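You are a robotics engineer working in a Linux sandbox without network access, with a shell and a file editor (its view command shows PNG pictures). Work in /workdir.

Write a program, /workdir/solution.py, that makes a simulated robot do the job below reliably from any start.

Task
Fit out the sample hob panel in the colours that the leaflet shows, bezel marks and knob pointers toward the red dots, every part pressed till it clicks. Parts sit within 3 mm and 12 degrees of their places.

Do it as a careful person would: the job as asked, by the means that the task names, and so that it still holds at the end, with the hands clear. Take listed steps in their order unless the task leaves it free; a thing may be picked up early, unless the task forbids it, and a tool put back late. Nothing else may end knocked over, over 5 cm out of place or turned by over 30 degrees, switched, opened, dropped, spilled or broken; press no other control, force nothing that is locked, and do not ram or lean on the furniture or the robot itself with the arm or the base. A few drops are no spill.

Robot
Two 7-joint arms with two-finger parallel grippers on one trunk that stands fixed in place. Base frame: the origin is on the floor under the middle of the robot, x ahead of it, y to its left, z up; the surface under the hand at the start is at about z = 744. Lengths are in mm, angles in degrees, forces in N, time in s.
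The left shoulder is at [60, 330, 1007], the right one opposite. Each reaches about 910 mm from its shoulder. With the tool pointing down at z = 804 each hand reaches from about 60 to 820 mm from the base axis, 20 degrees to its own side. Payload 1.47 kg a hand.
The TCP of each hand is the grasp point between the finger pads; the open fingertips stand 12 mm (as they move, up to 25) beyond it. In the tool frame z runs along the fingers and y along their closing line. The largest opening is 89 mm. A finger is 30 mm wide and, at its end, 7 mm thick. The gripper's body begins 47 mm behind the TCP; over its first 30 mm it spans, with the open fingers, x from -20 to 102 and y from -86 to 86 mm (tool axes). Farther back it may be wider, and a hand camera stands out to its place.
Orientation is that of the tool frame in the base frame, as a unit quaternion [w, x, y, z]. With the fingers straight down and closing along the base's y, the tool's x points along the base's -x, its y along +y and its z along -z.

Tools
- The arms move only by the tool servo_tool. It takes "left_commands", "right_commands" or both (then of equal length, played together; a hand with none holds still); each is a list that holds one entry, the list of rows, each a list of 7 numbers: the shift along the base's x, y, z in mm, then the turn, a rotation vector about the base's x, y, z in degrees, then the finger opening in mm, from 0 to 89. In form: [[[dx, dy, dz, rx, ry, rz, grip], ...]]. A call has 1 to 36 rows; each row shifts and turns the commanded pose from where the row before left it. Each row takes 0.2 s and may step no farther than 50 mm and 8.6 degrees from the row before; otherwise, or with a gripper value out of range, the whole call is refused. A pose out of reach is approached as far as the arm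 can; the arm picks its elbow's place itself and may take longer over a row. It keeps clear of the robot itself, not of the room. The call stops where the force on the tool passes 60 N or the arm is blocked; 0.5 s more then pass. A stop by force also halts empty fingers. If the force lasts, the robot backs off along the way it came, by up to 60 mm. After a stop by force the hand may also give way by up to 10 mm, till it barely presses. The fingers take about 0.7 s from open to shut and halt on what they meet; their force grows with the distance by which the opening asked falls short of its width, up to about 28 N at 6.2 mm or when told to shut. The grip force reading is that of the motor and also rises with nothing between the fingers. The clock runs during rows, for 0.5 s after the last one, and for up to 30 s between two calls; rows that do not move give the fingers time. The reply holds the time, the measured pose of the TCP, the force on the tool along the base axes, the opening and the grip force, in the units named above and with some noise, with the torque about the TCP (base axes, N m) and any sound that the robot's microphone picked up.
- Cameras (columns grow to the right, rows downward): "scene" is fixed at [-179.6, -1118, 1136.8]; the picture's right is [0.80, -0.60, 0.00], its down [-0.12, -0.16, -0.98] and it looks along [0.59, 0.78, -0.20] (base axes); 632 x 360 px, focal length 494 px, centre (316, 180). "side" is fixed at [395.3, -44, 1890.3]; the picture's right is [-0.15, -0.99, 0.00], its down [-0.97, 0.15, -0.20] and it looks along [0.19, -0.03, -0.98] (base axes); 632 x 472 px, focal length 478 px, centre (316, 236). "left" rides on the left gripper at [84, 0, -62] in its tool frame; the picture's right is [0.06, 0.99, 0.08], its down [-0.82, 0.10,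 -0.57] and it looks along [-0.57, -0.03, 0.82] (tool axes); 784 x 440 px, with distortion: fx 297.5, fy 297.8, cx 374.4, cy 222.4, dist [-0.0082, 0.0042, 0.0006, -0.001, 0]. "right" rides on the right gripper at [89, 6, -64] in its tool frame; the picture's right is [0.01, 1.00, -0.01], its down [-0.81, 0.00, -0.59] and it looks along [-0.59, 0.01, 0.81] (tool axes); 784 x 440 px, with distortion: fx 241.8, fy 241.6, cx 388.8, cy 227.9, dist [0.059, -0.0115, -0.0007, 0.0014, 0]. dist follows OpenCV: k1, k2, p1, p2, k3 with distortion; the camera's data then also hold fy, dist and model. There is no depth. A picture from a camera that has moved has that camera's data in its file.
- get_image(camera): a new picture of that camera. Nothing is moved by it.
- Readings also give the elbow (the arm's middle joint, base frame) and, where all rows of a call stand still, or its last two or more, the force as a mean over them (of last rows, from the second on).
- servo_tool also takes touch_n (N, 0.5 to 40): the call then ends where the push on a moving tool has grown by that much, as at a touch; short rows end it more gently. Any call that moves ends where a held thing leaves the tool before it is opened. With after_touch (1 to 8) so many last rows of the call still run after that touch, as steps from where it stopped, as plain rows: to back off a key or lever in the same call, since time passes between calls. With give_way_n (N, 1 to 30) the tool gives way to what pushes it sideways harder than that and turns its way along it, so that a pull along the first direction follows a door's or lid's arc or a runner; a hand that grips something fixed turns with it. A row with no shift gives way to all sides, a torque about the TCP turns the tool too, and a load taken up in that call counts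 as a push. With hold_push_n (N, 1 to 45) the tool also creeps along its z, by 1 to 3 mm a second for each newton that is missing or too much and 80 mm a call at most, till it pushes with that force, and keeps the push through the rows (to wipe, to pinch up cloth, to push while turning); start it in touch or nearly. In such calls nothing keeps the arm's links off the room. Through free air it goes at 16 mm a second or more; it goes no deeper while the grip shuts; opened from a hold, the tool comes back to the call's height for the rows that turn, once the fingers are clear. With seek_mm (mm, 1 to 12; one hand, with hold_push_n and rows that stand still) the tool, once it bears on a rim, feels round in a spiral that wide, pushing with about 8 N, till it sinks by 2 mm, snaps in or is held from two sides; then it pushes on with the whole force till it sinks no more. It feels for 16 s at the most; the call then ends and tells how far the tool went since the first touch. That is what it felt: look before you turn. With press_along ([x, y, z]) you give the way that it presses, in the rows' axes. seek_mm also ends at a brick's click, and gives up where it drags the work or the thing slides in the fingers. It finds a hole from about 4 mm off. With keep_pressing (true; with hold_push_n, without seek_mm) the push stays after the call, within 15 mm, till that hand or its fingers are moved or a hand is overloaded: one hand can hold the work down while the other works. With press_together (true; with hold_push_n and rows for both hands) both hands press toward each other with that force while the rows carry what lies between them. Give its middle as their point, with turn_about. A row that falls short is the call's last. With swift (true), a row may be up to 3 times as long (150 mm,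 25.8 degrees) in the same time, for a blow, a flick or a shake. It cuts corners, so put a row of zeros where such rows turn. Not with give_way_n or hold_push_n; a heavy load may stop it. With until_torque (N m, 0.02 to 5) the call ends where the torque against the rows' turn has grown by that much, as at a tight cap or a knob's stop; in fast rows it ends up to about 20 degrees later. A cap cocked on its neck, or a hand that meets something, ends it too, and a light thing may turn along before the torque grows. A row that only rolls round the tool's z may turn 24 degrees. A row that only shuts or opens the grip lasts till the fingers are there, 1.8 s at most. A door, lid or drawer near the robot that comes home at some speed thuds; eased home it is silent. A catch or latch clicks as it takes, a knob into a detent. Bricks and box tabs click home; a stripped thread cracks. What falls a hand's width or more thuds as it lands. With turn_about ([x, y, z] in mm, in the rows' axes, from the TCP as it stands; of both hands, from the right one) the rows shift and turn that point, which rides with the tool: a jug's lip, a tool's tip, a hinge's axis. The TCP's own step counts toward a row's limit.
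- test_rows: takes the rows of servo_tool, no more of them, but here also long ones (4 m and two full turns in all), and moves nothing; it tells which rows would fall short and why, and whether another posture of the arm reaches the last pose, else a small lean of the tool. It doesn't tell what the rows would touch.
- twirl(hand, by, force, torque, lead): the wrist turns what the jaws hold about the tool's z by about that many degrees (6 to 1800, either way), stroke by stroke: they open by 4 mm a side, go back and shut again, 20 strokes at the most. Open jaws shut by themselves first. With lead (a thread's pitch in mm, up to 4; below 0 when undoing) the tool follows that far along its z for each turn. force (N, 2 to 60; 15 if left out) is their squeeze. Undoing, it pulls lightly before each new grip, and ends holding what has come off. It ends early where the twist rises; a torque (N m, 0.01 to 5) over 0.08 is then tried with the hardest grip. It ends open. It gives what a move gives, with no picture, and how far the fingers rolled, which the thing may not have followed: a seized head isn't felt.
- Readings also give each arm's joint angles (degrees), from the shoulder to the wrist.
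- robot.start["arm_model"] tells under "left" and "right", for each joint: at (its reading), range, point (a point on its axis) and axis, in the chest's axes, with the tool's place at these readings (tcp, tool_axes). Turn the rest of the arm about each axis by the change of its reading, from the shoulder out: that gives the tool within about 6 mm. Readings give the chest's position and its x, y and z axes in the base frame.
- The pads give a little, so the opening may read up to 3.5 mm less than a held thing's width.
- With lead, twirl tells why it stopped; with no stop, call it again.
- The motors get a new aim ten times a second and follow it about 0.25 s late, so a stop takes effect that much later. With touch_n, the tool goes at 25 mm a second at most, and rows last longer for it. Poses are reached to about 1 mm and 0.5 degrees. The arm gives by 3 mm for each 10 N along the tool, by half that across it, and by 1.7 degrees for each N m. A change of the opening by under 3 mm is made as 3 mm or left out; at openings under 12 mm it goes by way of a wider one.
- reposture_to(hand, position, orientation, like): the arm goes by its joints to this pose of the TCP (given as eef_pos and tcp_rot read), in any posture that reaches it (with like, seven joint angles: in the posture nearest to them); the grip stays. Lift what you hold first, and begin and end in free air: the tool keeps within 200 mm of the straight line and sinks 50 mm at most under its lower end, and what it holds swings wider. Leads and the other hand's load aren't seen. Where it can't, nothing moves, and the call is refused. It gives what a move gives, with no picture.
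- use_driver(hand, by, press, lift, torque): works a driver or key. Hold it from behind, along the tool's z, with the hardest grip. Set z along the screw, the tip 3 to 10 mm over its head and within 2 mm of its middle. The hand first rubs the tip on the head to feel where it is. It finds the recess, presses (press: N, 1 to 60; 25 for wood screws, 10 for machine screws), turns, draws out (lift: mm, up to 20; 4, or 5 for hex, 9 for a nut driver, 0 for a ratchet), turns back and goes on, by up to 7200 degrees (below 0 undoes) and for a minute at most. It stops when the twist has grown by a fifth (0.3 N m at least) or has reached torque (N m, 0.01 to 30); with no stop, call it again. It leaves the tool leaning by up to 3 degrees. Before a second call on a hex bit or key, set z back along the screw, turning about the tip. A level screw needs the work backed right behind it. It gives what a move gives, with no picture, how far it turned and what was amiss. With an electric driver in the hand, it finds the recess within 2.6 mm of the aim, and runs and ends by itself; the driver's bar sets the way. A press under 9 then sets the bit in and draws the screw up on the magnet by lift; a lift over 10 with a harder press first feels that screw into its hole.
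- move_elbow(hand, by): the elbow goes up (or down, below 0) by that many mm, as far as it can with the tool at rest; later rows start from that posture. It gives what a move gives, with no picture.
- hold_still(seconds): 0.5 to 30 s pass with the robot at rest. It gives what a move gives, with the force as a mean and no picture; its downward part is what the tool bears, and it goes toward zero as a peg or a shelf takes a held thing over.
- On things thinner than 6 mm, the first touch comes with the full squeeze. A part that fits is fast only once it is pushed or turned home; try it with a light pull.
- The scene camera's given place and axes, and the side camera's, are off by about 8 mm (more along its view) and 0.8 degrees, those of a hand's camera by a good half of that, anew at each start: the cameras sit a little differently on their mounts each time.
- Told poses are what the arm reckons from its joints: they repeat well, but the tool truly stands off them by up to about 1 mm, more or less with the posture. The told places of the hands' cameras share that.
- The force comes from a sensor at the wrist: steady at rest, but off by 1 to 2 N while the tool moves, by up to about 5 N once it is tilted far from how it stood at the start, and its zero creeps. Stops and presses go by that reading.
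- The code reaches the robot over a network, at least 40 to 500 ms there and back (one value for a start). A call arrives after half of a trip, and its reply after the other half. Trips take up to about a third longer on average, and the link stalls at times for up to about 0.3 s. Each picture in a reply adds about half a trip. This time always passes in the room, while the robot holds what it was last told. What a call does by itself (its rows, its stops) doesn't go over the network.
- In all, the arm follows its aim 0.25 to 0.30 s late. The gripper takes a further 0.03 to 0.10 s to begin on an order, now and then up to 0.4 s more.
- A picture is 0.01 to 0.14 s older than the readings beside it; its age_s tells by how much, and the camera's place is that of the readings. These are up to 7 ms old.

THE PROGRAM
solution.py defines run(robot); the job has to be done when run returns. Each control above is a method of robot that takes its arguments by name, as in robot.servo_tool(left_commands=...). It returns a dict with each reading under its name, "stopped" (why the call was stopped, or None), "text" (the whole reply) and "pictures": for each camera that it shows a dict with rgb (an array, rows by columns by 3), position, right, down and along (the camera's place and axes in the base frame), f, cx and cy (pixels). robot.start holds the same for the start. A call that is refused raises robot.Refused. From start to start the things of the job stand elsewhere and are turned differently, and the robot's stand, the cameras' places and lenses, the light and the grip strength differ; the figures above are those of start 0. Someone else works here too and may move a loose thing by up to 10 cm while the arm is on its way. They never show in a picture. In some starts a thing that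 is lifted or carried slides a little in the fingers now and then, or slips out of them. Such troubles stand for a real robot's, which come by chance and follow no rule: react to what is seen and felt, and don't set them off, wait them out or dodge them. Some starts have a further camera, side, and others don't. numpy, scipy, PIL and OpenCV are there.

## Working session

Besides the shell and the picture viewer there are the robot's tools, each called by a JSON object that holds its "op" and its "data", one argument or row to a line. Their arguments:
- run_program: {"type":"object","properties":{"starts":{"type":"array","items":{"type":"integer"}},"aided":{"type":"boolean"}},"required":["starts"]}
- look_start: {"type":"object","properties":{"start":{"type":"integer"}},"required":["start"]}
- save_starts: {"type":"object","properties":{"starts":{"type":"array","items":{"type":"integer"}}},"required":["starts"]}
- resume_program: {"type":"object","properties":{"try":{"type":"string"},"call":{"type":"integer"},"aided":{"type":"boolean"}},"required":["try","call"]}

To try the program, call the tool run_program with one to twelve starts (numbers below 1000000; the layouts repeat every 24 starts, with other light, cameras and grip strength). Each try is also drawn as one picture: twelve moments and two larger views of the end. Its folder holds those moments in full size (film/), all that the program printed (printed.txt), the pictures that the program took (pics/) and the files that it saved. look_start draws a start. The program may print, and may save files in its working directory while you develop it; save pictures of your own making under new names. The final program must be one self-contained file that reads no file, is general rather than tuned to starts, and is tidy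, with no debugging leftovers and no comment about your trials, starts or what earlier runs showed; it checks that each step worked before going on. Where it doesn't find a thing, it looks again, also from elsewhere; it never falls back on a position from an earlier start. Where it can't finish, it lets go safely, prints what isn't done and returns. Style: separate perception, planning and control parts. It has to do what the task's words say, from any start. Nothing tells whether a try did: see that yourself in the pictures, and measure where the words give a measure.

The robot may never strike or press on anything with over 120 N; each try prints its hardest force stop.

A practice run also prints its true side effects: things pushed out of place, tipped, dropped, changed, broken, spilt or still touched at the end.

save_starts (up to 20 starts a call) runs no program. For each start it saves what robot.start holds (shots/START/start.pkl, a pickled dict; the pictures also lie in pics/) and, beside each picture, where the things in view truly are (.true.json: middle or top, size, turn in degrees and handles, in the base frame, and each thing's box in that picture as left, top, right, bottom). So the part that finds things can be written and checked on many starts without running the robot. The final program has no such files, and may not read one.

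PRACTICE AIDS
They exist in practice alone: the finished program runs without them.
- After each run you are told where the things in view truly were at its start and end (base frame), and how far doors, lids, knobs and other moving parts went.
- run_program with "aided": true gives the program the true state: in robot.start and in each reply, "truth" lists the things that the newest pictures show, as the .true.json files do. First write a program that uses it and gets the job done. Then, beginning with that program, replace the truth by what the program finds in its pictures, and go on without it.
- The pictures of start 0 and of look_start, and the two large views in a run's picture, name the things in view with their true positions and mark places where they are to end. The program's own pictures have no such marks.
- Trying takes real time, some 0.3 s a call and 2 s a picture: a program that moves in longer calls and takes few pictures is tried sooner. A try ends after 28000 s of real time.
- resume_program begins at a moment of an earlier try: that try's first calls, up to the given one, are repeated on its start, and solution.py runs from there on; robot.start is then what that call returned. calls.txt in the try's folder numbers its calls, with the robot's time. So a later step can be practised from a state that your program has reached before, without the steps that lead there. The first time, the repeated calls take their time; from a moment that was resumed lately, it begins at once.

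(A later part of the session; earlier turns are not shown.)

{"op": "run_program", "data": {
  "starts": [614412,615613,616814,618015,619216,620417,621618,622819,624020,625221,626422,627623]
}}

```text
start 614412: the program ran to its end; ended at 843 s after 460 calls; force stops 0; side effects: none; picture: runs/040_start614412/film.png
truly, at the start (base frame, mm): knob bezel middle [832.0, 289.0, 751.0], turned -36.0 degrees; knob bezel middle [414.0, 2.0, 751.0], turned 153.0 degrees; knob bezel middle [592.0, 308.0, 751.0], turned 92.0 degrees; knob bezel middle [687.0, -136.0, 751.0], turned 162.0 degrees; hob knob middle [614.0, -350.0, 759.0], turned -88.0 degrees; hob knob middle [653.0, -257.0, 759.0], turned 105.0 degrees; hob knob middle [531.0, -373.0, 759.0], turned 32.0 degrees; hob knob middle [736.0, -15.0, 759.0], turned 7.0 degrees; centre cap middle [677.0, 135.0, 752.0], turned -142.0 degrees; centre cap middle [480.0, -198.0, 752.0], turned 172.0 degrees; centre cap middle [721.0, 63.0, 752.0], turned -20.0 degrees; centre cap middle [742.0, -368.0, 752.0], turned 8.0 degrees; timer lens middle [659.0, 245.0, 754.0], turned -28.0 degrees; spark key middle [798.0, 161.0, 755.0], turned 100.0 degrees
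truly, at the end (base frame, mm): knob bezel middle [572.0, 42.0, 772.0], turned -91.0 degrees; knob bezel middle [573.0, -24.0, 772.0], turned -88.0 degrees; knob bezel middle [570.0, 109.0, 772.0], turned -92.0 degrees; knob bezel middle [574.0, -90.0, 772.0], turned -83.0 degrees; hob knob middle [570.0, 109.0, 789.0], turned -90.0 degrees; hob knob middle [572.0, 42.0, 789.0], turned -89.0 degrees; hob knob middle [573.0, -24.0, 789.0], turned -88.0 degrees; hob knob middle [574.0, -90.0, 789.0], turned -89.0 degrees; centre cap middle [570.0, 109.0, 800.0], turned -157.0 degrees; centre cap middle [572.0, 42.0, 800.0], turned -172.0 degrees; centre cap middle [573.0, -24.0, 800.0], turned -35.0 degrees; centre cap middle [574.0, -90.0, 800.0], turned 4.0 degrees; timer lens middle [576.0, -157.0, 775.0], turned -89.0 degrees; spark key middle [576.0, -206.0, 776.0], turned 174.0 degrees
Trying again: the bezel is not where it was.
All parts have clicked home.

start 615613: the program ran to its end; ended at 742 s after 432 calls; force stops 0; side effects: none; picture: runs/040_start615613/film.png
truly, at the start (base frame, mm): knob bezel middle [491.0, 30.0, 735.0], turned 98.0 degrees; knob bezel middle [415.0, 206.0, 735.0], turned -103.0 degrees; knob bezel middle [701.0, 226.0, 735.0], turned -23.0 degrees; knob bezel middle [662.0, 318.0, 735.0], turned 26.0 degrees; hob knob middle [467.0, -339.0, 743.0], turned -51.0 degrees; hob knob middle [657.0, -194.0, 743.0], turned -74.0 degrees; hob knob middle [518.0, -467.0, 743.0], turned 119.0 degrees; hob knob middle [456.0, -219.0, 743.0], turned -157.0 degrees; centre cap middle [682.0, -29.0, 736.0], turned -90.0 degrees; centre cap middle [434.0, 311.0, 736.0], turned -85.0 degrees; centre cap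 middle [632.0, -24.0, 736.0], turned 140.0 degrees; centre cap middle [692.0, 148.0, 736.0], turned 149.0 degrees; timer lens middle [672.0, -425.0, 737.0], turned 25.0 degrees; spark key middle [631.0, -295.0, 738.0], turned -57.0 degrees
truly, at the end (base frame, mm): knob bezel middle [567.0, -39.0, 756.0], turned -91.0 degrees; knob bezel middle [568.0, 29.0, 756.0], turned -91.0 degrees; knob bezel middle [569.0, 97.0, 756.0], turned -91.0 degrees; knob bezel middle [569.0, 165.0, 756.0], turned -92.0 degrees; hob knob middle [569.0, 165.0, 774.0], turned -88.0 degrees; hob knob middle [569.0, 97.0, 774.0], turned -89.0 degrees; hob knob middle [568.0, 29.0, 774.0], turned -89.0 degrees; hob knob middle [567.0, -39.0, 774.0], turned -92.0 degrees; centre cap middle [569.0, 165.0, 785.0], turned -109.0 degrees; centre cap middle [569.0, 97.0, 785.0], turned -106.0 degrees; centre cap middle [568.0, 29.0, 785.0], turned 124.0 degrees; centre cap middle [567.0, -39.0, 785.0], turned 153.0 degrees; timer lens middle [566.0, -107.0, 759.0], turned 89.0 degrees; spark key middle [566.0, -157.0, 760.0], turned 18.0 degrees
Trying again: the blue cap is not between the fingers.
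All parts have clicked home.

start 616814: the program ran to its end; ended at 870 s after 480 calls; force stops 0; side effects: none; picture: runs/040_start616814/film.png
truly, at the start (base frame, mm): knob bezel middle [482.0, -80.0, 750.0], turned 146.0 degrees; knob bezel middle [431.0, -198.0, 750.0], turned 159.0 degrees; knob bezel middle [714.0, -193.0, 750.0], turned -104.0 degrees; knob bezel middle [823.0, -14.0, 750.0], turned 45.0 degrees; hob knob middle [612.0, -714.0, 759.0], turned 79.0 degrees; hob knob middle [565.0, -464.0, 759.0], turned -67.0 degrees; hob knob middle [535.0, -290.0, 759.0], turned -89.0 degrees; hob knob middle [781.0, -114.0, 759.0], turned 159.0 degrees; centre cap middle [755.0, 63.0, 752.0], turned -164.0 degrees; centre cap middle [779.0, -332.0, 752.0], turned -52.0 degrees; centre cap middle [405.0, -556.0, 752.0], turned 141.0 degrees; centre cap middle [732.0, -420.0, 752.0], turned 25.0 degrees; timer lens middle [731.0, -493.0, 753.0], turned 173.0 degrees; spark key middle [677.0, -502.0, 754.0], turned -152.0 degrees
truly, at the end (base frame, mm): knob bezel middle [624.0, -235.0, 772.0], turned -102.0 degrees; knob bezel middle [609.0, -302.0, 772.0], turned -102.0 degrees; knob bezel middle [640.0, -168.0, 772.0], turned -103.0 degrees; knob bezel middle [655.0, -102.0, 772.0], turned -104.0 degrees; hob knob middle [655.0, -102.0, 789.0], turned -101.0 degrees; hob knob middle [640.0, -168.0, 789.0], turned -103.0 degrees; hob knob middle [624.0, -235.0, 789.0], turned -103.0 degrees; hob knob middle [609.0, -302.0, 789.0], turned -103.0 degrees; centre cap middle [655.0, -102.0, 801.0], turned -140.0 degrees; centre cap middle [640.0, -168.0, 801.0], turned -31.0 degrees; centre cap middle [624.0,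 -235.0, 801.0], turned 143.0 degrees; centre cap middle [609.0, -302.0, 801.0], turned 28.0 degrees; timer lens middle [594.0, -369.0, 775.0], turned -103.0 degrees; spark key middle [582.0, -418.0, 776.0], turned -90.0 degrees
Trying again: the bezel is not between the fingers.
Trying again: the bezel has slipped out of the fingers.
All parts have clicked home.

start 618015: the program ran to its end; ended at 858 s after 512 calls; force stops 0; side effects: none; picture: runs/040_start618015/film.png
truly, at the start (base frame, mm): knob bezel middle [440.0, 1.0, 746.0], turned 173.0 degrees; knob bezel middle [583.0, 362.0, 746.0], turned 162.0 degrees; knob bezel middle [463.0, 89.0, 746.0], turned 3.0 degrees; knob bezel middle [436.0, -179.0, 746.0], turned 58.0 degrees; hob knob middle [683.0, -371.0, 755.0], turned 12.0 degrees; hob knob middle [604.0, -222.0, 755.0], turned 71.0 degrees; hob knob middle [873.0, -272.0, 755.0], turned 74.0 degrees; hob knob middle [692.0, -228.0, 755.0], turned -122.0 degrees; centre cap middle [650.0, 132.0, 748.0], turned -119.0 degrees; centre cap middle [610.0, -314.0, 748.0], turned 159.0 degrees; centre cap middle [487.0, 207.0, 748.0], turned -28.0 degrees; centre cap middle [486.0, -82.0, 748.0], turned -39.0 degrees; timer lens middle [446.0, 293.0, 749.0], turned 95.0 degrees; spark key middle [580.0, 467.0, 750.0], turned -118.0 degrees
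truly, at the end (base frame, mm): knob bezel middle [588.0, 27.0, 768.0], turned -86.0 degrees; knob bezel middle [578.0, 164.0, 768.0], turned -86.0 degrees; knob bezel middle [583.0, 96.0, 768.0], turned -85.0 degrees; knob bezel middle [592.0, -41.0, 768.0], turned -87.0 degrees; hob knob middle [578.0, 164.0, 785.0], turned -84.0 degrees; hob knob middle [583.0, 96.0, 785.0], turned -89.0 degrees; hob knob middle [588.0, 27.0, 785.0], turned -84.0 degrees; hob knob middle [592.0, -41.0, 785.0], turned -87.0 degrees; centre cap middle [578.0, 164.0, 797.0], turned -131.0 degrees; centre cap middle [583.0, 96.0, 797.0], turned 179.0 degrees; centre cap middle [588.0, 27.0, 797.0], turned -37.0 degrees; centre cap middle [592.0, -41.0, 797.0], turned -39.0 degrees; timer lens middle [597.0, -110.0, 771.0], turned 94.0 degrees; spark key middle [600.0, -161.0, 773.0], turned -96.0 degrees
Trying again: the red knob is not between the fingers.
Trying again: the timer lens has slipped out of the fingers.
All parts have clicked home.

start 619216: the program ran to its end; ended at 814 s after 480 calls; force stops 0; side effects: none; picture: runs/040_start619216/film.png
truly, at the start (base frame, mm): knob bezel middle [573.0, 278.0, 739.0], turned -59.0 degrees; knob bezel middle [678.0, -87.0, 739.0], turned -124.0 degrees; knob bezel middle [657.0, 185.0, 739.0], turned -138.0 degrees; knob bezel middle [403.0, -15.0, 739.0], turned 171.0 degrees; hob knob middle [788.0, -191.0, 748.0], turned 56.0 degrees; hob knob middle [499.0, -52.0, 748.0], turned 82.0 degrees; hob knob middle [614.0, -448.0, 748.0], turned 108.0 degrees; hob knob middle [453.0, -288.0, 748.0], turned -94.0 degrees; centre cap middle [740.0, 97.0, 741.0], turned -43.0 degrees; centre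 cap middle [358.0, -209.0, 741.0], turned -163.0 degrees; centre cap middle [700.0, 299.0, 741.0], turned 78.0 degrees; centre cap middle [714.0, -405.0, 741.0], turned 165.0 degrees; timer lens middle [681.0, -267.0, 742.0], turned 99.0 degrees; spark key middle [763.0, 43.0, 743.0], turned 153.0 degrees
truly, at the end (base frame, mm): knob bezel middle [592.0, 50.0, 763.0], turned -92.0 degrees; knob bezel middle [584.0, -174.0, 763.0], turned -91.0 degrees; knob bezel middle [590.0, -24.0, 763.0], turned -89.0 degrees; knob bezel middle [587.0, -99.0, 763.0], turned -90.0 degrees; hob knob middle [592.0, 50.0, 782.0], turned -91.0 degrees; hob knob middle [590.0, -24.0, 782.0], turned -92.0 degrees; hob knob middle [587.0, -99.0, 782.0], turned -91.0 degrees; hob knob middle [584.0, -174.0, 782.0], turned -91.0 degrees; centre cap middle [592.0, 50.0, 794.0], turned -57.0 degrees; centre cap middle [590.0, -24.0, 794.0], turned -150.0 degrees; centre cap middle [587.0, -99.0, 794.0], turned 81.0 degrees; centre cap middle [584.0, -174.0, 794.0], turned 167.0 degrees; timer lens middle [581.0, -248.0, 766.0], turned 88.0 degrees; spark key middle [579.0, -304.0, 767.0], turned -134.0 degrees
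Trying again: the bezel has slipped out of the fingers.
Trying again: the bezel has slipped out of the fingers.
All parts have clicked home.

start 620417: the program ran to its end; ended at 744 s after 455 calls; force stops 0; side effects: none; picture: runs/040_start620417/film.png
truly, at the start (base frame, mm): knob bezel middle [736.0, 76.0, 736.0], turned -62.0 degrees; knob bezel middle [593.0, 465.0, 736.0], turned -46.0 degrees; knob bezel middle [695.0, 306.0, 736.0], turned 120.0 degrees; knob bezel middle [660.0, 546.0, 736.0], turned -66.0 degrees; hob knob middle [599.0, -101.0, 744.0], turned -40.0 degrees; hob knob middle [564.0, 363.0, 744.0], turned 35.0 degrees; hob knob middle [623.0, -270.0, 744.0], turned 56.0 degrees; hob knob middle [721.0, -186.0, 744.0], turned -34.0 degrees; centre cap middle [745.0, 423.0, 737.0], turned 115.0 degrees; centre cap middle [572.0, 151.0, 737.0], turned 92.0 degrees; centre cap middle [484.0, 251.0, 737.0], turned -4.0 degrees; centre cap middle [471.0, 337.0, 737.0], turned 59.0 degrees; timer lens middle [550.0, 52.0, 739.0], turned 61.0 degrees; spark key middle [797.0, 78.0, 740.0], turned -119.0 degrees
truly, at the end (base frame, mm): knob bezel middle [644.0, 69.0, 757.0], turned -84.0 degrees; knob bezel middle [622.0, 265.0, 757.0], turned -84.0 degrees; knob bezel middle [636.0, 134.0, 757.0], turned -85.0 degrees; knob bezel middle [629.0, 200.0, 757.0], turned -81.0 degrees; hob knob middle [622.0, 265.0, 774.0], turned -85.0 degrees; hob knob middle [629.0, 200.0, 774.0], turned -82.0 degrees; hob knob middle [636.0, 134.0, 774.0], turned -84.0 degrees; hob knob middle [644.0, 69.0, 774.0], turned -84.0 degrees; centre cap middle [622.0, 265.0, 785.0], turned 96.0 degrees; centre cap middle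 [629.0, 200.0, 785.0], turned 74.0 degrees; centre cap middle [636.0, 134.0, 785.0], turned -1.0 degrees; centre cap middle [644.0, 69.0, 785.0], turned 61.0 degrees; timer lens middle [651.0, 4.0, 760.0], turned 96.0 degrees; spark key middle [657.0, -45.0, 762.0], turned -64.0 degrees
Trying again: the bezel is not between the fingers.
All parts have clicked home.

start 621618: the program ran to its end; ended at 873 s after 492 calls; force stops 0; side effects: none; picture: runs/040_start621618/film.png
truly, at the start (base frame, mm): knob bezel middle [773.0, 238.0, 743.0], turned -85.0 degrees; knob bezel middle [425.0, 474.0, 743.0], turned 6.0 degrees; knob bezel middle [585.0, 463.0, 743.0], turned 164.0 degrees; knob bezel middle [463.0, 19.0, 743.0], turned 155.0 degrees; hob knob middle [760.0, 159.0, 752.0], turned -93.0 degrees; hob knob middle [666.0, -111.0, 752.0], turned 19.0 degrees; hob knob middle [619.0, -216.0, 752.0], turned 11.0 degrees; hob knob middle [509.0, -317.0, 752.0], turned 159.0 degrees; centre cap middle [690.0, 161.0, 745.0], turned -145.0 degrees; centre cap middle [738.0, -19.0, 745.0], turned -119.0 degrees; centre cap middle [717.0, 632.0, 745.0], turned 132.0 degrees; centre cap middle [451.0, 150.0, 745.0], turned 35.0 degrees; timer lens middle [466.0, 260.0, 746.0], turned 17.0 degrees; spark key middle [629.0, -266.0, 747.0], turned 174.0 degrees
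truly, at the end (base frame, mm): knob bezel middle [566.0, 242.0, 764.0], turned -86.0 degrees; knob bezel middle [571.0, 176.0, 764.0], turned -87.0 degrees; knob bezel middle [561.0, 308.0, 764.0], turned -83.0 degrees; knob bezel middle [576.0, 109.0, 764.0], turned -85.0 degrees; hob knob middle [561.0, 308.0, 782.0], turned -88.0 degrees; hob knob middle [566.0, 242.0, 782.0], turned -89.0 degrees; hob knob middle [571.0, 176.0, 782.0], turned -85.0 degrees; hob knob middle [576.0, 109.0, 782.0], turned -82.0 degrees; centre cap middle [561.0, 308.0, 793.0], turned -143.0 degrees; centre cap middle [566.0, 242.0, 793.0], turned -98.0 degrees; centre cap middle [571.0, 176.0, 793.0], turned 116.0 degrees; centre cap middle [576.0, 109.0, 793.0], turned 34.0 degrees; timer lens middle [581.0, 43.0, 768.0], turned -86.0 degrees; spark key middle [585.0, -6.0, 769.0], turned -107.0 degrees
Trying again: the yellow cap is not where it was.
All parts have clicked home.

start 622819: the program ran to its end; ended at 930 s after 494 calls; force stops 0; side effects: none; picture: runs/040_start622819/film.png
truly, at the start (base frame, mm): knob bezel middle [685.0, -224.0, 752.0], turned 152.0 degrees; knob bezel middle [568.0, -172.0, 752.0], turned 24.0 degrees; knob bezel middle [671.0, 82.0, 752.0], turned 175.0 degrees; knob bezel middle [492.0, 161.0, 752.0], turned 132.0 degrees; hob knob middle [741.0, 57.0, 761.0], turned -156.0 degrees; hob knob middle [648.0, -162.0, 761.0], turned 109.0 degrees; hob knob middle [530.0, -237.0, 761.0], turned -107.0 degrees; hob knob middle [651.0, -355.0, 761.0], turned 5.0 degrees; centre cap middle [778.0, 489.0, 754.0], turned -1.0 degrees; centre cap middle [505.0, 523.0, 754.0], turned -15.0 degrees; centre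 cap middle [503.0, -82.0, 754.0], turned 5.0 degrees; centre cap middle [829.0, 281.0, 754.0], turned -125.0 degrees; timer lens middle [466.0, 56.0, 755.0], turned 91.0 degrees; spark key middle [382.0, 199.0, 756.0], turned 80.0 degrees
truly, at the end (base frame, mm): knob bezel middle [597.0, 80.0, 774.0], turned -91.0 degrees; knob bezel middle [596.0, 12.0, 774.0], turned -91.0 degrees; knob bezel middle [599.0, 148.0, 774.0], turned -90.0 degrees; knob bezel middle [600.0, 216.0, 774.0], turned -91.0 degrees; hob knob middle [600.0, 216.0, 791.0], turned -94.0 degrees; hob knob middle [599.0, 148.0, 791.0], turned -93.0 degrees; hob knob middle [597.0, 80.0, 791.0], turned -91.0 degrees; hob knob middle [596.0, 12.0, 791.0], turned -90.0 degrees; centre cap middle [600.0, 216.0, 803.0], turned -9.0 degrees; centre cap middle [599.0, 148.0, 803.0], turned -11.0 degrees; centre cap middle [597.0, 80.0, 803.0], turned -1.0 degrees; centre cap middle [596.0, 12.0, 803.0], turned -123.0 degrees; timer lens middle [595.0, -57.0, 777.0], turned 89.0 degrees; spark key middle [594.0, -107.0, 778.0], turned 24.0 degrees
Trying again: the white knob can't be made out.
All parts have clicked home.

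start 624020: the program ran to its end; ended at 901 s after 464 calls; force stops 0; side effects: none; picture: runs/040_start624020/film.png
truly, at the start (base frame, mm): knob bezel middle [761.0, 183.0, 745.0], turned -63.0 degrees; knob bezel middle [558.0, -543.0, 745.0], turned 33.0 degrees; knob bezel middle [524.0, -171.0, 745.0], turned 55.0 degrees; knob bezel middle [638.0, 324.0, 745.0], turned -144.0 degrees; hob knob middle [479.0, -314.0, 753.0], turned -118.0 degrees; hob knob middle [526.0, -264.0, 753.0], turned -66.0 degrees; hob knob middle [696.0, -154.0, 753.0], turned -150.0 degrees; hob knob middle [467.0, -394.0, 753.0], turned 171.0 degrees; centre cap middle [714.0, -212.0, 746.0], turned -153.0 degrees; centre cap middle [705.0, -282.0, 746.0], turned 18.0 degrees; centre cap middle [543.0, 40.0, 746.0], turned -44.0 degrees; centre cap middle [760.0, 54.0, 746.0], turned -12.0 degrees; timer lens middle [764.0, -99.0, 748.0], turned 9.0 degrees; spark key middle [863.0, -134.0, 749.0], turned 119.0 degrees
truly, at the end (base frame, mm): knob bezel middle [667.0, 27.0, 767.0], turned -103.0 degrees; knob bezel middle [621.0, -177.0, 767.0], turned -105.0 degrees; knob bezel middle [636.0, -109.0, 767.0], turned -104.0 degrees; knob bezel middle [651.0, -41.0, 767.0], turned -103.0 degrees; hob knob middle [667.0, 27.0, 785.0], turned -103.0 degrees; hob knob middle [651.0, -41.0, 785.0], turned -100.0 degrees; hob knob middle [636.0, -109.0, 785.0], turned -102.0 degrees; hob knob middle [621.0, -177.0, 785.0], turned -103.0 degrees; centre cap middle [667.0, 27.0, 796.0], turned -160.0 degrees; centre cap middle [651.0, -41.0, 796.0], turned 1.0 degrees; centre cap middle [636.0, -109.0, 796.0], turned -42.0 degrees; centre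 cap middle [621.0, -177.0, 796.0], turned -23.0 degrees; timer lens middle [606.0, -244.0, 770.0], turned 77.0 degrees; spark key middle [594.0, -295.0, 771.0], turned -168.0 degrees
Trying again: the yellow cap is not where it was.
All parts have clicked home.

start 625221: the program ran to its end; ended at 886 s after 475 calls; force stops 0; side effects: none; picture: runs/040_start625221/film.png
truly, at the start (base frame, mm): knob bezel middle [382.0, 164.0, 750.0], turned 170.0 degrees; knob bezel middle [382.0, 283.0, 750.0], turned 87.0 degrees; knob bezel middle [701.0, 397.0, 750.0], turned 126.0 degrees; knob bezel middle [523.0, 377.0, 750.0], turned 86.0 degrees; hob knob middle [644.0, -385.0, 759.0], turned 15.0 degrees; hob knob middle [394.0, -128.0, 759.0], turned -117.0 degrees; hob knob middle [772.0, -124.0, 759.0], turned 113.0 degrees; hob knob middle [566.0, -212.0, 759.0], turned 109.0 degrees; centre cap middle [698.0, -89.0, 752.0], turned 170.0 degrees; centre cap middle [651.0, -11.0, 752.0], turned -40.0 degrees; centre cap middle [503.0, -20.0, 752.0], turned 147.0 degrees; centre cap middle [679.0, 315.0, 752.0], turned -64.0 degrees; timer lens middle [766.0, -310.0, 753.0], turned 9.0 degrees; spark key middle [628.0, 187.0, 755.0], turned 59.0 degrees
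truly, at the end (base frame, mm): knob bezel middle [580.0, 7.0, 773.0], turned -86.0 degrees; knob bezel middle [574.0, 80.0, 773.0], turned -87.0 degrees; knob bezel middle [568.0, 154.0, 773.0], turned -85.0 degrees; knob bezel middle [561.0, 227.0, 773.0], turned -87.0 degrees; hob knob middle [561.0, 227.0, 793.0], turned -86.0 degrees; hob knob middle [568.0, 154.0, 793.0], turned -85.0 degrees; hob knob middle [574.0, 80.0, 793.0], turned -85.0 degrees; hob knob middle [580.0, 7.0, 793.0], turned -85.0 degrees; centre cap middle [561.0, 227.0, 805.0], turned 149.0 degrees; centre cap middle [568.0, 154.0, 805.0], turned -47.0 degrees; centre cap middle [574.0, 80.0, 805.0], turned 135.0 degrees; centre cap middle [580.0, 7.0, 805.0], turned -64.0 degrees; timer lens middle [586.0, -66.0, 777.0], turned 95.0 degrees; spark key middle [591.0, -120.0, 778.0], turned -14.0 degrees
Trying again: the bezel is not where it was.
All parts have clicked home.

start 626422: the program ran to its end; ended at 809 s after 444 calls; force stops 0; side effects: none; picture: runs/040_start626422/film.png
truly, at the start (base frame, mm): knob bezel middle [858.0, -100.0, 736.0], turned -170.0 degrees; knob bezel middle [420.0, 22.0, 736.0], turned 123.0 degrees; knob bezel middle [679.0, -504.0, 736.0], turned 59.0 degrees; knob bezel middle [527.0, -36.0, 736.0], turned 150.0 degrees; hob knob middle [663.0, -372.0, 745.0], turned 83.0 degrees; hob knob middle [598.0, -584.0, 745.0], turned -166.0 degrees; hob knob middle [460.0, -275.0, 745.0], turned -3.0 degrees; hob knob middle [361.0, -540.0, 745.0], turned 146.0 degrees; centre cap middle [365.0, -284.0, 738.0], turned -66.0 degrees; centre cap middle [666.0, -578.0, 738.0], turned 37.0 degrees; centre cap middle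 [763.0, -198.0, 738.0], turned 150.0 degrees; centre cap middle [728.0, 80.0, 738.0], turned -14.0 degrees; timer lens middle [690.0, -46.0, 739.0], turned 23.0 degrees; spark key middle [531.0, -774.0, 740.0], turned 82.0 degrees
truly, at the end (base frame, mm): knob bezel middle [591.0, -274.0, 758.0], turned -100.0 degrees; knob bezel middle [607.0, -209.0, 758.0], turned -102.0 degrees; knob bezel middle [576.0, -340.0, 758.0], turned -105.0 degrees; knob bezel middle [622.0, -144.0, 758.0], turned -102.0 degrees; hob knob middle [622.0, -144.0, 775.0], turned -102.0 degrees; hob knob middle [607.0, -209.0, 775.0], turned -102.0 degrees; hob knob middle [591.0, -274.0, 775.0], turned -102.0 degrees; hob knob middle [576.0, -340.0, 775.0], turned -103.0 degrees; centre cap middle [622.0, -144.0, 786.0], turned -55.0 degrees; centre cap middle [607.0, -209.0, 786.0], turned 39.0 degrees; centre cap middle [591.0, -274.0, 786.0], turned 162.0 degrees; centre cap middle [576.0, -340.0, 786.0], turned 1.0 degrees; timer lens middle [560.0, -405.0, 761.0], turned 77.0 degrees; spark key middle [549.0, -454.0, 762.0], turned -8.0 degrees
All parts have clicked home.

start 627623: the program ran to its end; ended at 806 s after 468 calls; force stops 0; side effects: none; picture: runs/040_start627623/film.png
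truly, at the start (base frame, mm): knob bezel middle [696.0, 229.0, 745.0], turned -106.0 degrees; knob bezel middle [610.0, 419.0, 745.0], turned -14.0 degrees; knob bezel middle [497.0, 170.0, 745.0], turned 170.0 degrees; knob bezel middle [615.0, 581.0, 745.0], turned 31.0 degrees; hob knob middle [418.0, -18.0, 754.0], turned -162.0 degrees; hob knob middle [513.0, 86.0, 754.0], turned -81.0 degrees; hob knob middle [701.0, 103.0, 754.0], turned -13.0 degrees; hob knob middle [710.0, -31.0, 754.0], turned -70.0 degrees; centre cap middle [519.0, 276.0, 746.0], turned -172.0 degrees; centre cap middle [745.0, 403.0, 746.0], turned -139.0 degrees; centre cap middle [799.0, -3.0, 746.0], turned -66.0 degrees; centre cap middle [697.0, 331.0, 746.0], turned 17.0 degrees; timer lens middle [518.0, 454.0, 748.0], turned 173.0 degrees; spark key middle [707.0, -248.0, 749.0], turned 140.0 degrees
truly, at the end (base frame, mm): knob bezel middle [612.0, 170.0, 767.0], turned -83.0 degrees; knob bezel middle [604.0, 241.0, 767.0], turned -84.0 degrees; knob bezel middle [620.0, 99.0, 767.0], turned -82.0 degrees; knob bezel middle [596.0, 312.0, 767.0], turned -85.0 degrees; hob knob middle [596.0, 312.0, 786.0], turned -85.0 degrees; hob knob middle [604.0, 241.0, 786.0], turned -82.0 degrees; hob knob middle [612.0, 170.0, 786.0], turned -83.0 degrees; hob knob middle [620.0, 99.0, 786.0], turned -85.0 degrees; centre cap middle [596.0, 312.0, 798.0], turned 170.0 degrees; centre cap middle [604.0, 241.0, 798.0], turned -136.0 degrees; centre cap middle [612.0, 170.0, 798.0], turned -71.0 degrees; centre cap middle [620.0, 99.0, 798.0], turned 19.0 degrees; timer lens middle [628.0, 28.0, 771.0], turned 96.0 degrees; spark key middle [634.0, -25.0, 772.0], turned -139.0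 degrees
Trying again: the white knob has slipped out of the fingers.
Trying again: the white knob is not between the fingers.
All parts have clicked home.
```

```bash
cd /workdir; cmp solution.py dev/solution_v3.py
```

```text
(no output)
```

View /workdir/runs/040_start622819/film.png

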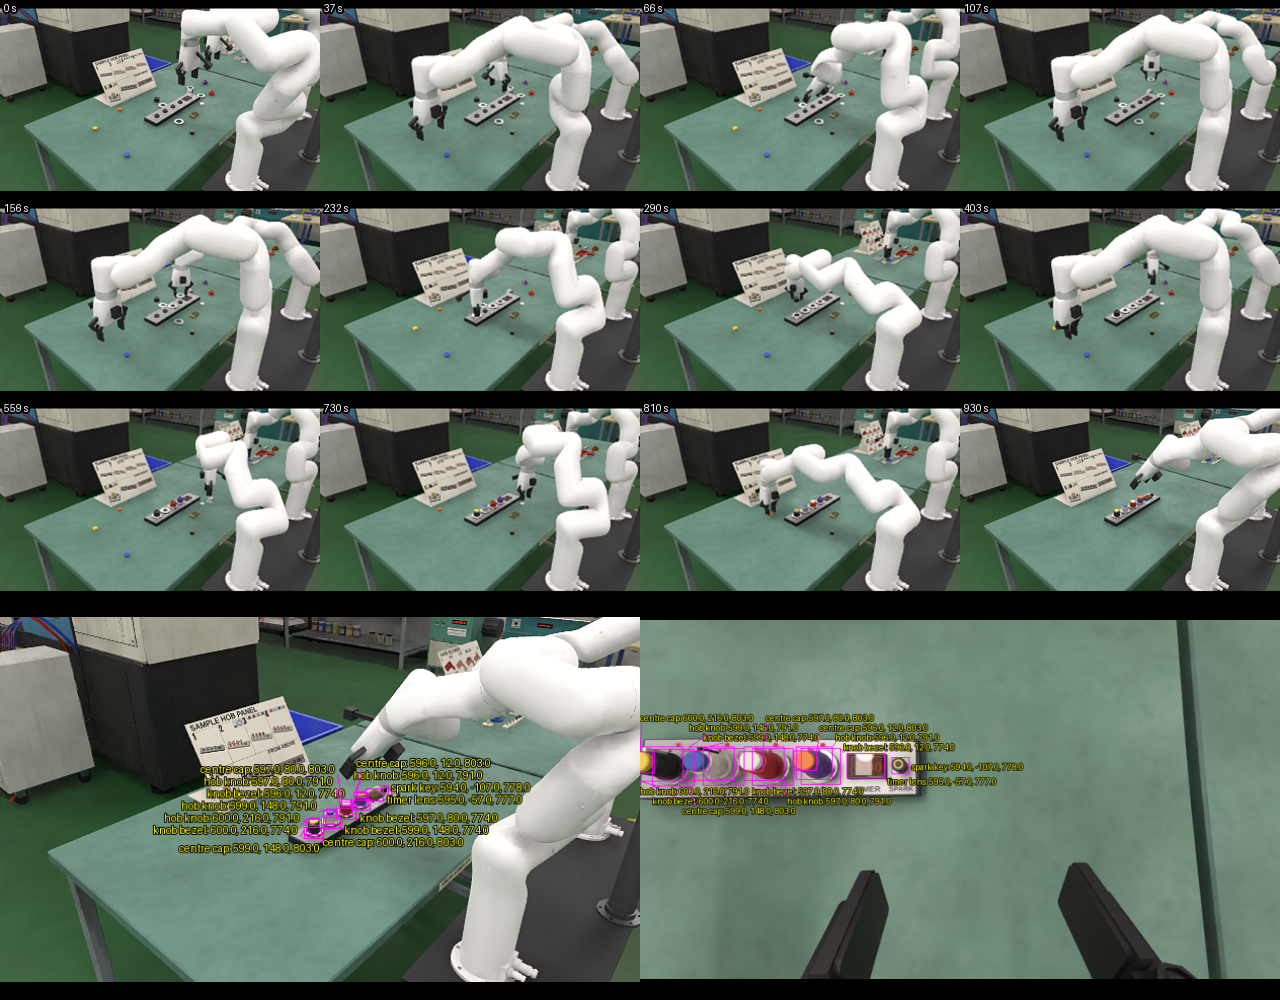

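```bash
cd /workdir && python3 - <<'E'
import cv2, glob, numpy as np
tiles=[]
for d in sorted(glob.glob('runs/039_*')+glob.glob('runs/040_*')):
    p=[f for f in sorted(glob.glob(d+'/pics/*.png')) if '/000_' not in f]
    a=cv2.resize(cv2.imread(p[18])[60:300,200:580],(190,120),interpolation=cv2.INTER_AREA)
    e=cv2.imread(d+'/film.png')[618:980,640:]
    m=(e[...,0]>200)&(e[...,2]>200)&(e[...,1]<70); ys,xs=np.nonzero(m)
    cx,cy=(np.median(xs),np.median(ys)) if len(xs) else (320,180)
    b=cv2.getRectSubPix(e,(320,120),(float(np.clip(cx,160,480)),float(np.clip(cy,60,300))))
    tiles.append(cv2.putText(np.hstack([a,b]),d[-6:],(2,12),0,.45,(0,0,255),1))
cv2.imwrite('view/a.png',np.vstack([np.hstack(tiles[r:r+3]) for r in range(0,24,3)]))
E
```

```text
(no output)
```

View /workdir/view/a.png

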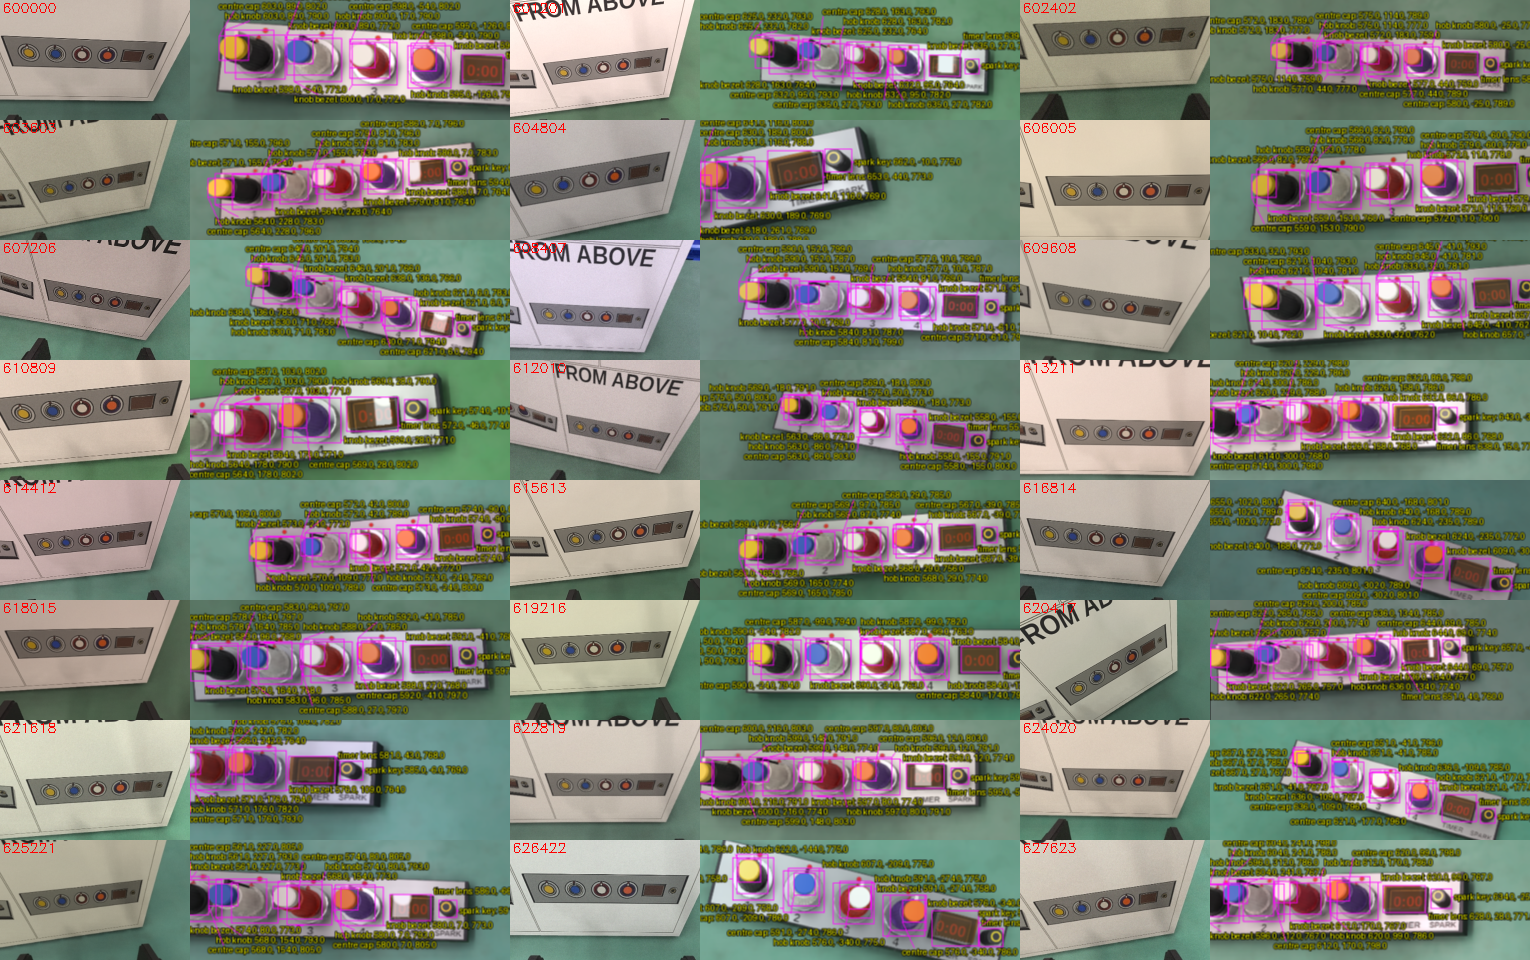

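```bash
cd /workdir && cmp solution.py dev/solution_v3.py && python3 -m py_compile solution.py && echo same-and-compiles; grep -nE "truth|pickle|open\(|imwrite|note\(|DEV|TODO|trial|run [0-9]|start [0-9]" solution.py; cat runs/039_*/printed.txt runs/040_*/printed.txt | sed -E 's/the .*(has slipped|is not|can.t)/\1/' | sort | uniq -c; grep -l slipped runs/039_*/printed.txt runs/040_*/printed.txt | wc -l
```

```text
same-and-compiles
540:        trial, trial_errors = unpack(x)
541:        marks = trial.to_base(PANEL_MARKS)
542:        pixels = [view.corrected(trial_errors[view.hand]).project(marks[list(found)])
545:                               [0.03 * (x[4] - 100), 0.02 * (trial.table_z - ROUGH_TABLE_Z)]])
     24 All parts have clicked home.
      1 Trying again: can't be made out.
      7 Trying again: has slipped out of the fingers.
      7 Trying again: is not between the fingers.
      8 Trying again: is not where it was.
6
```

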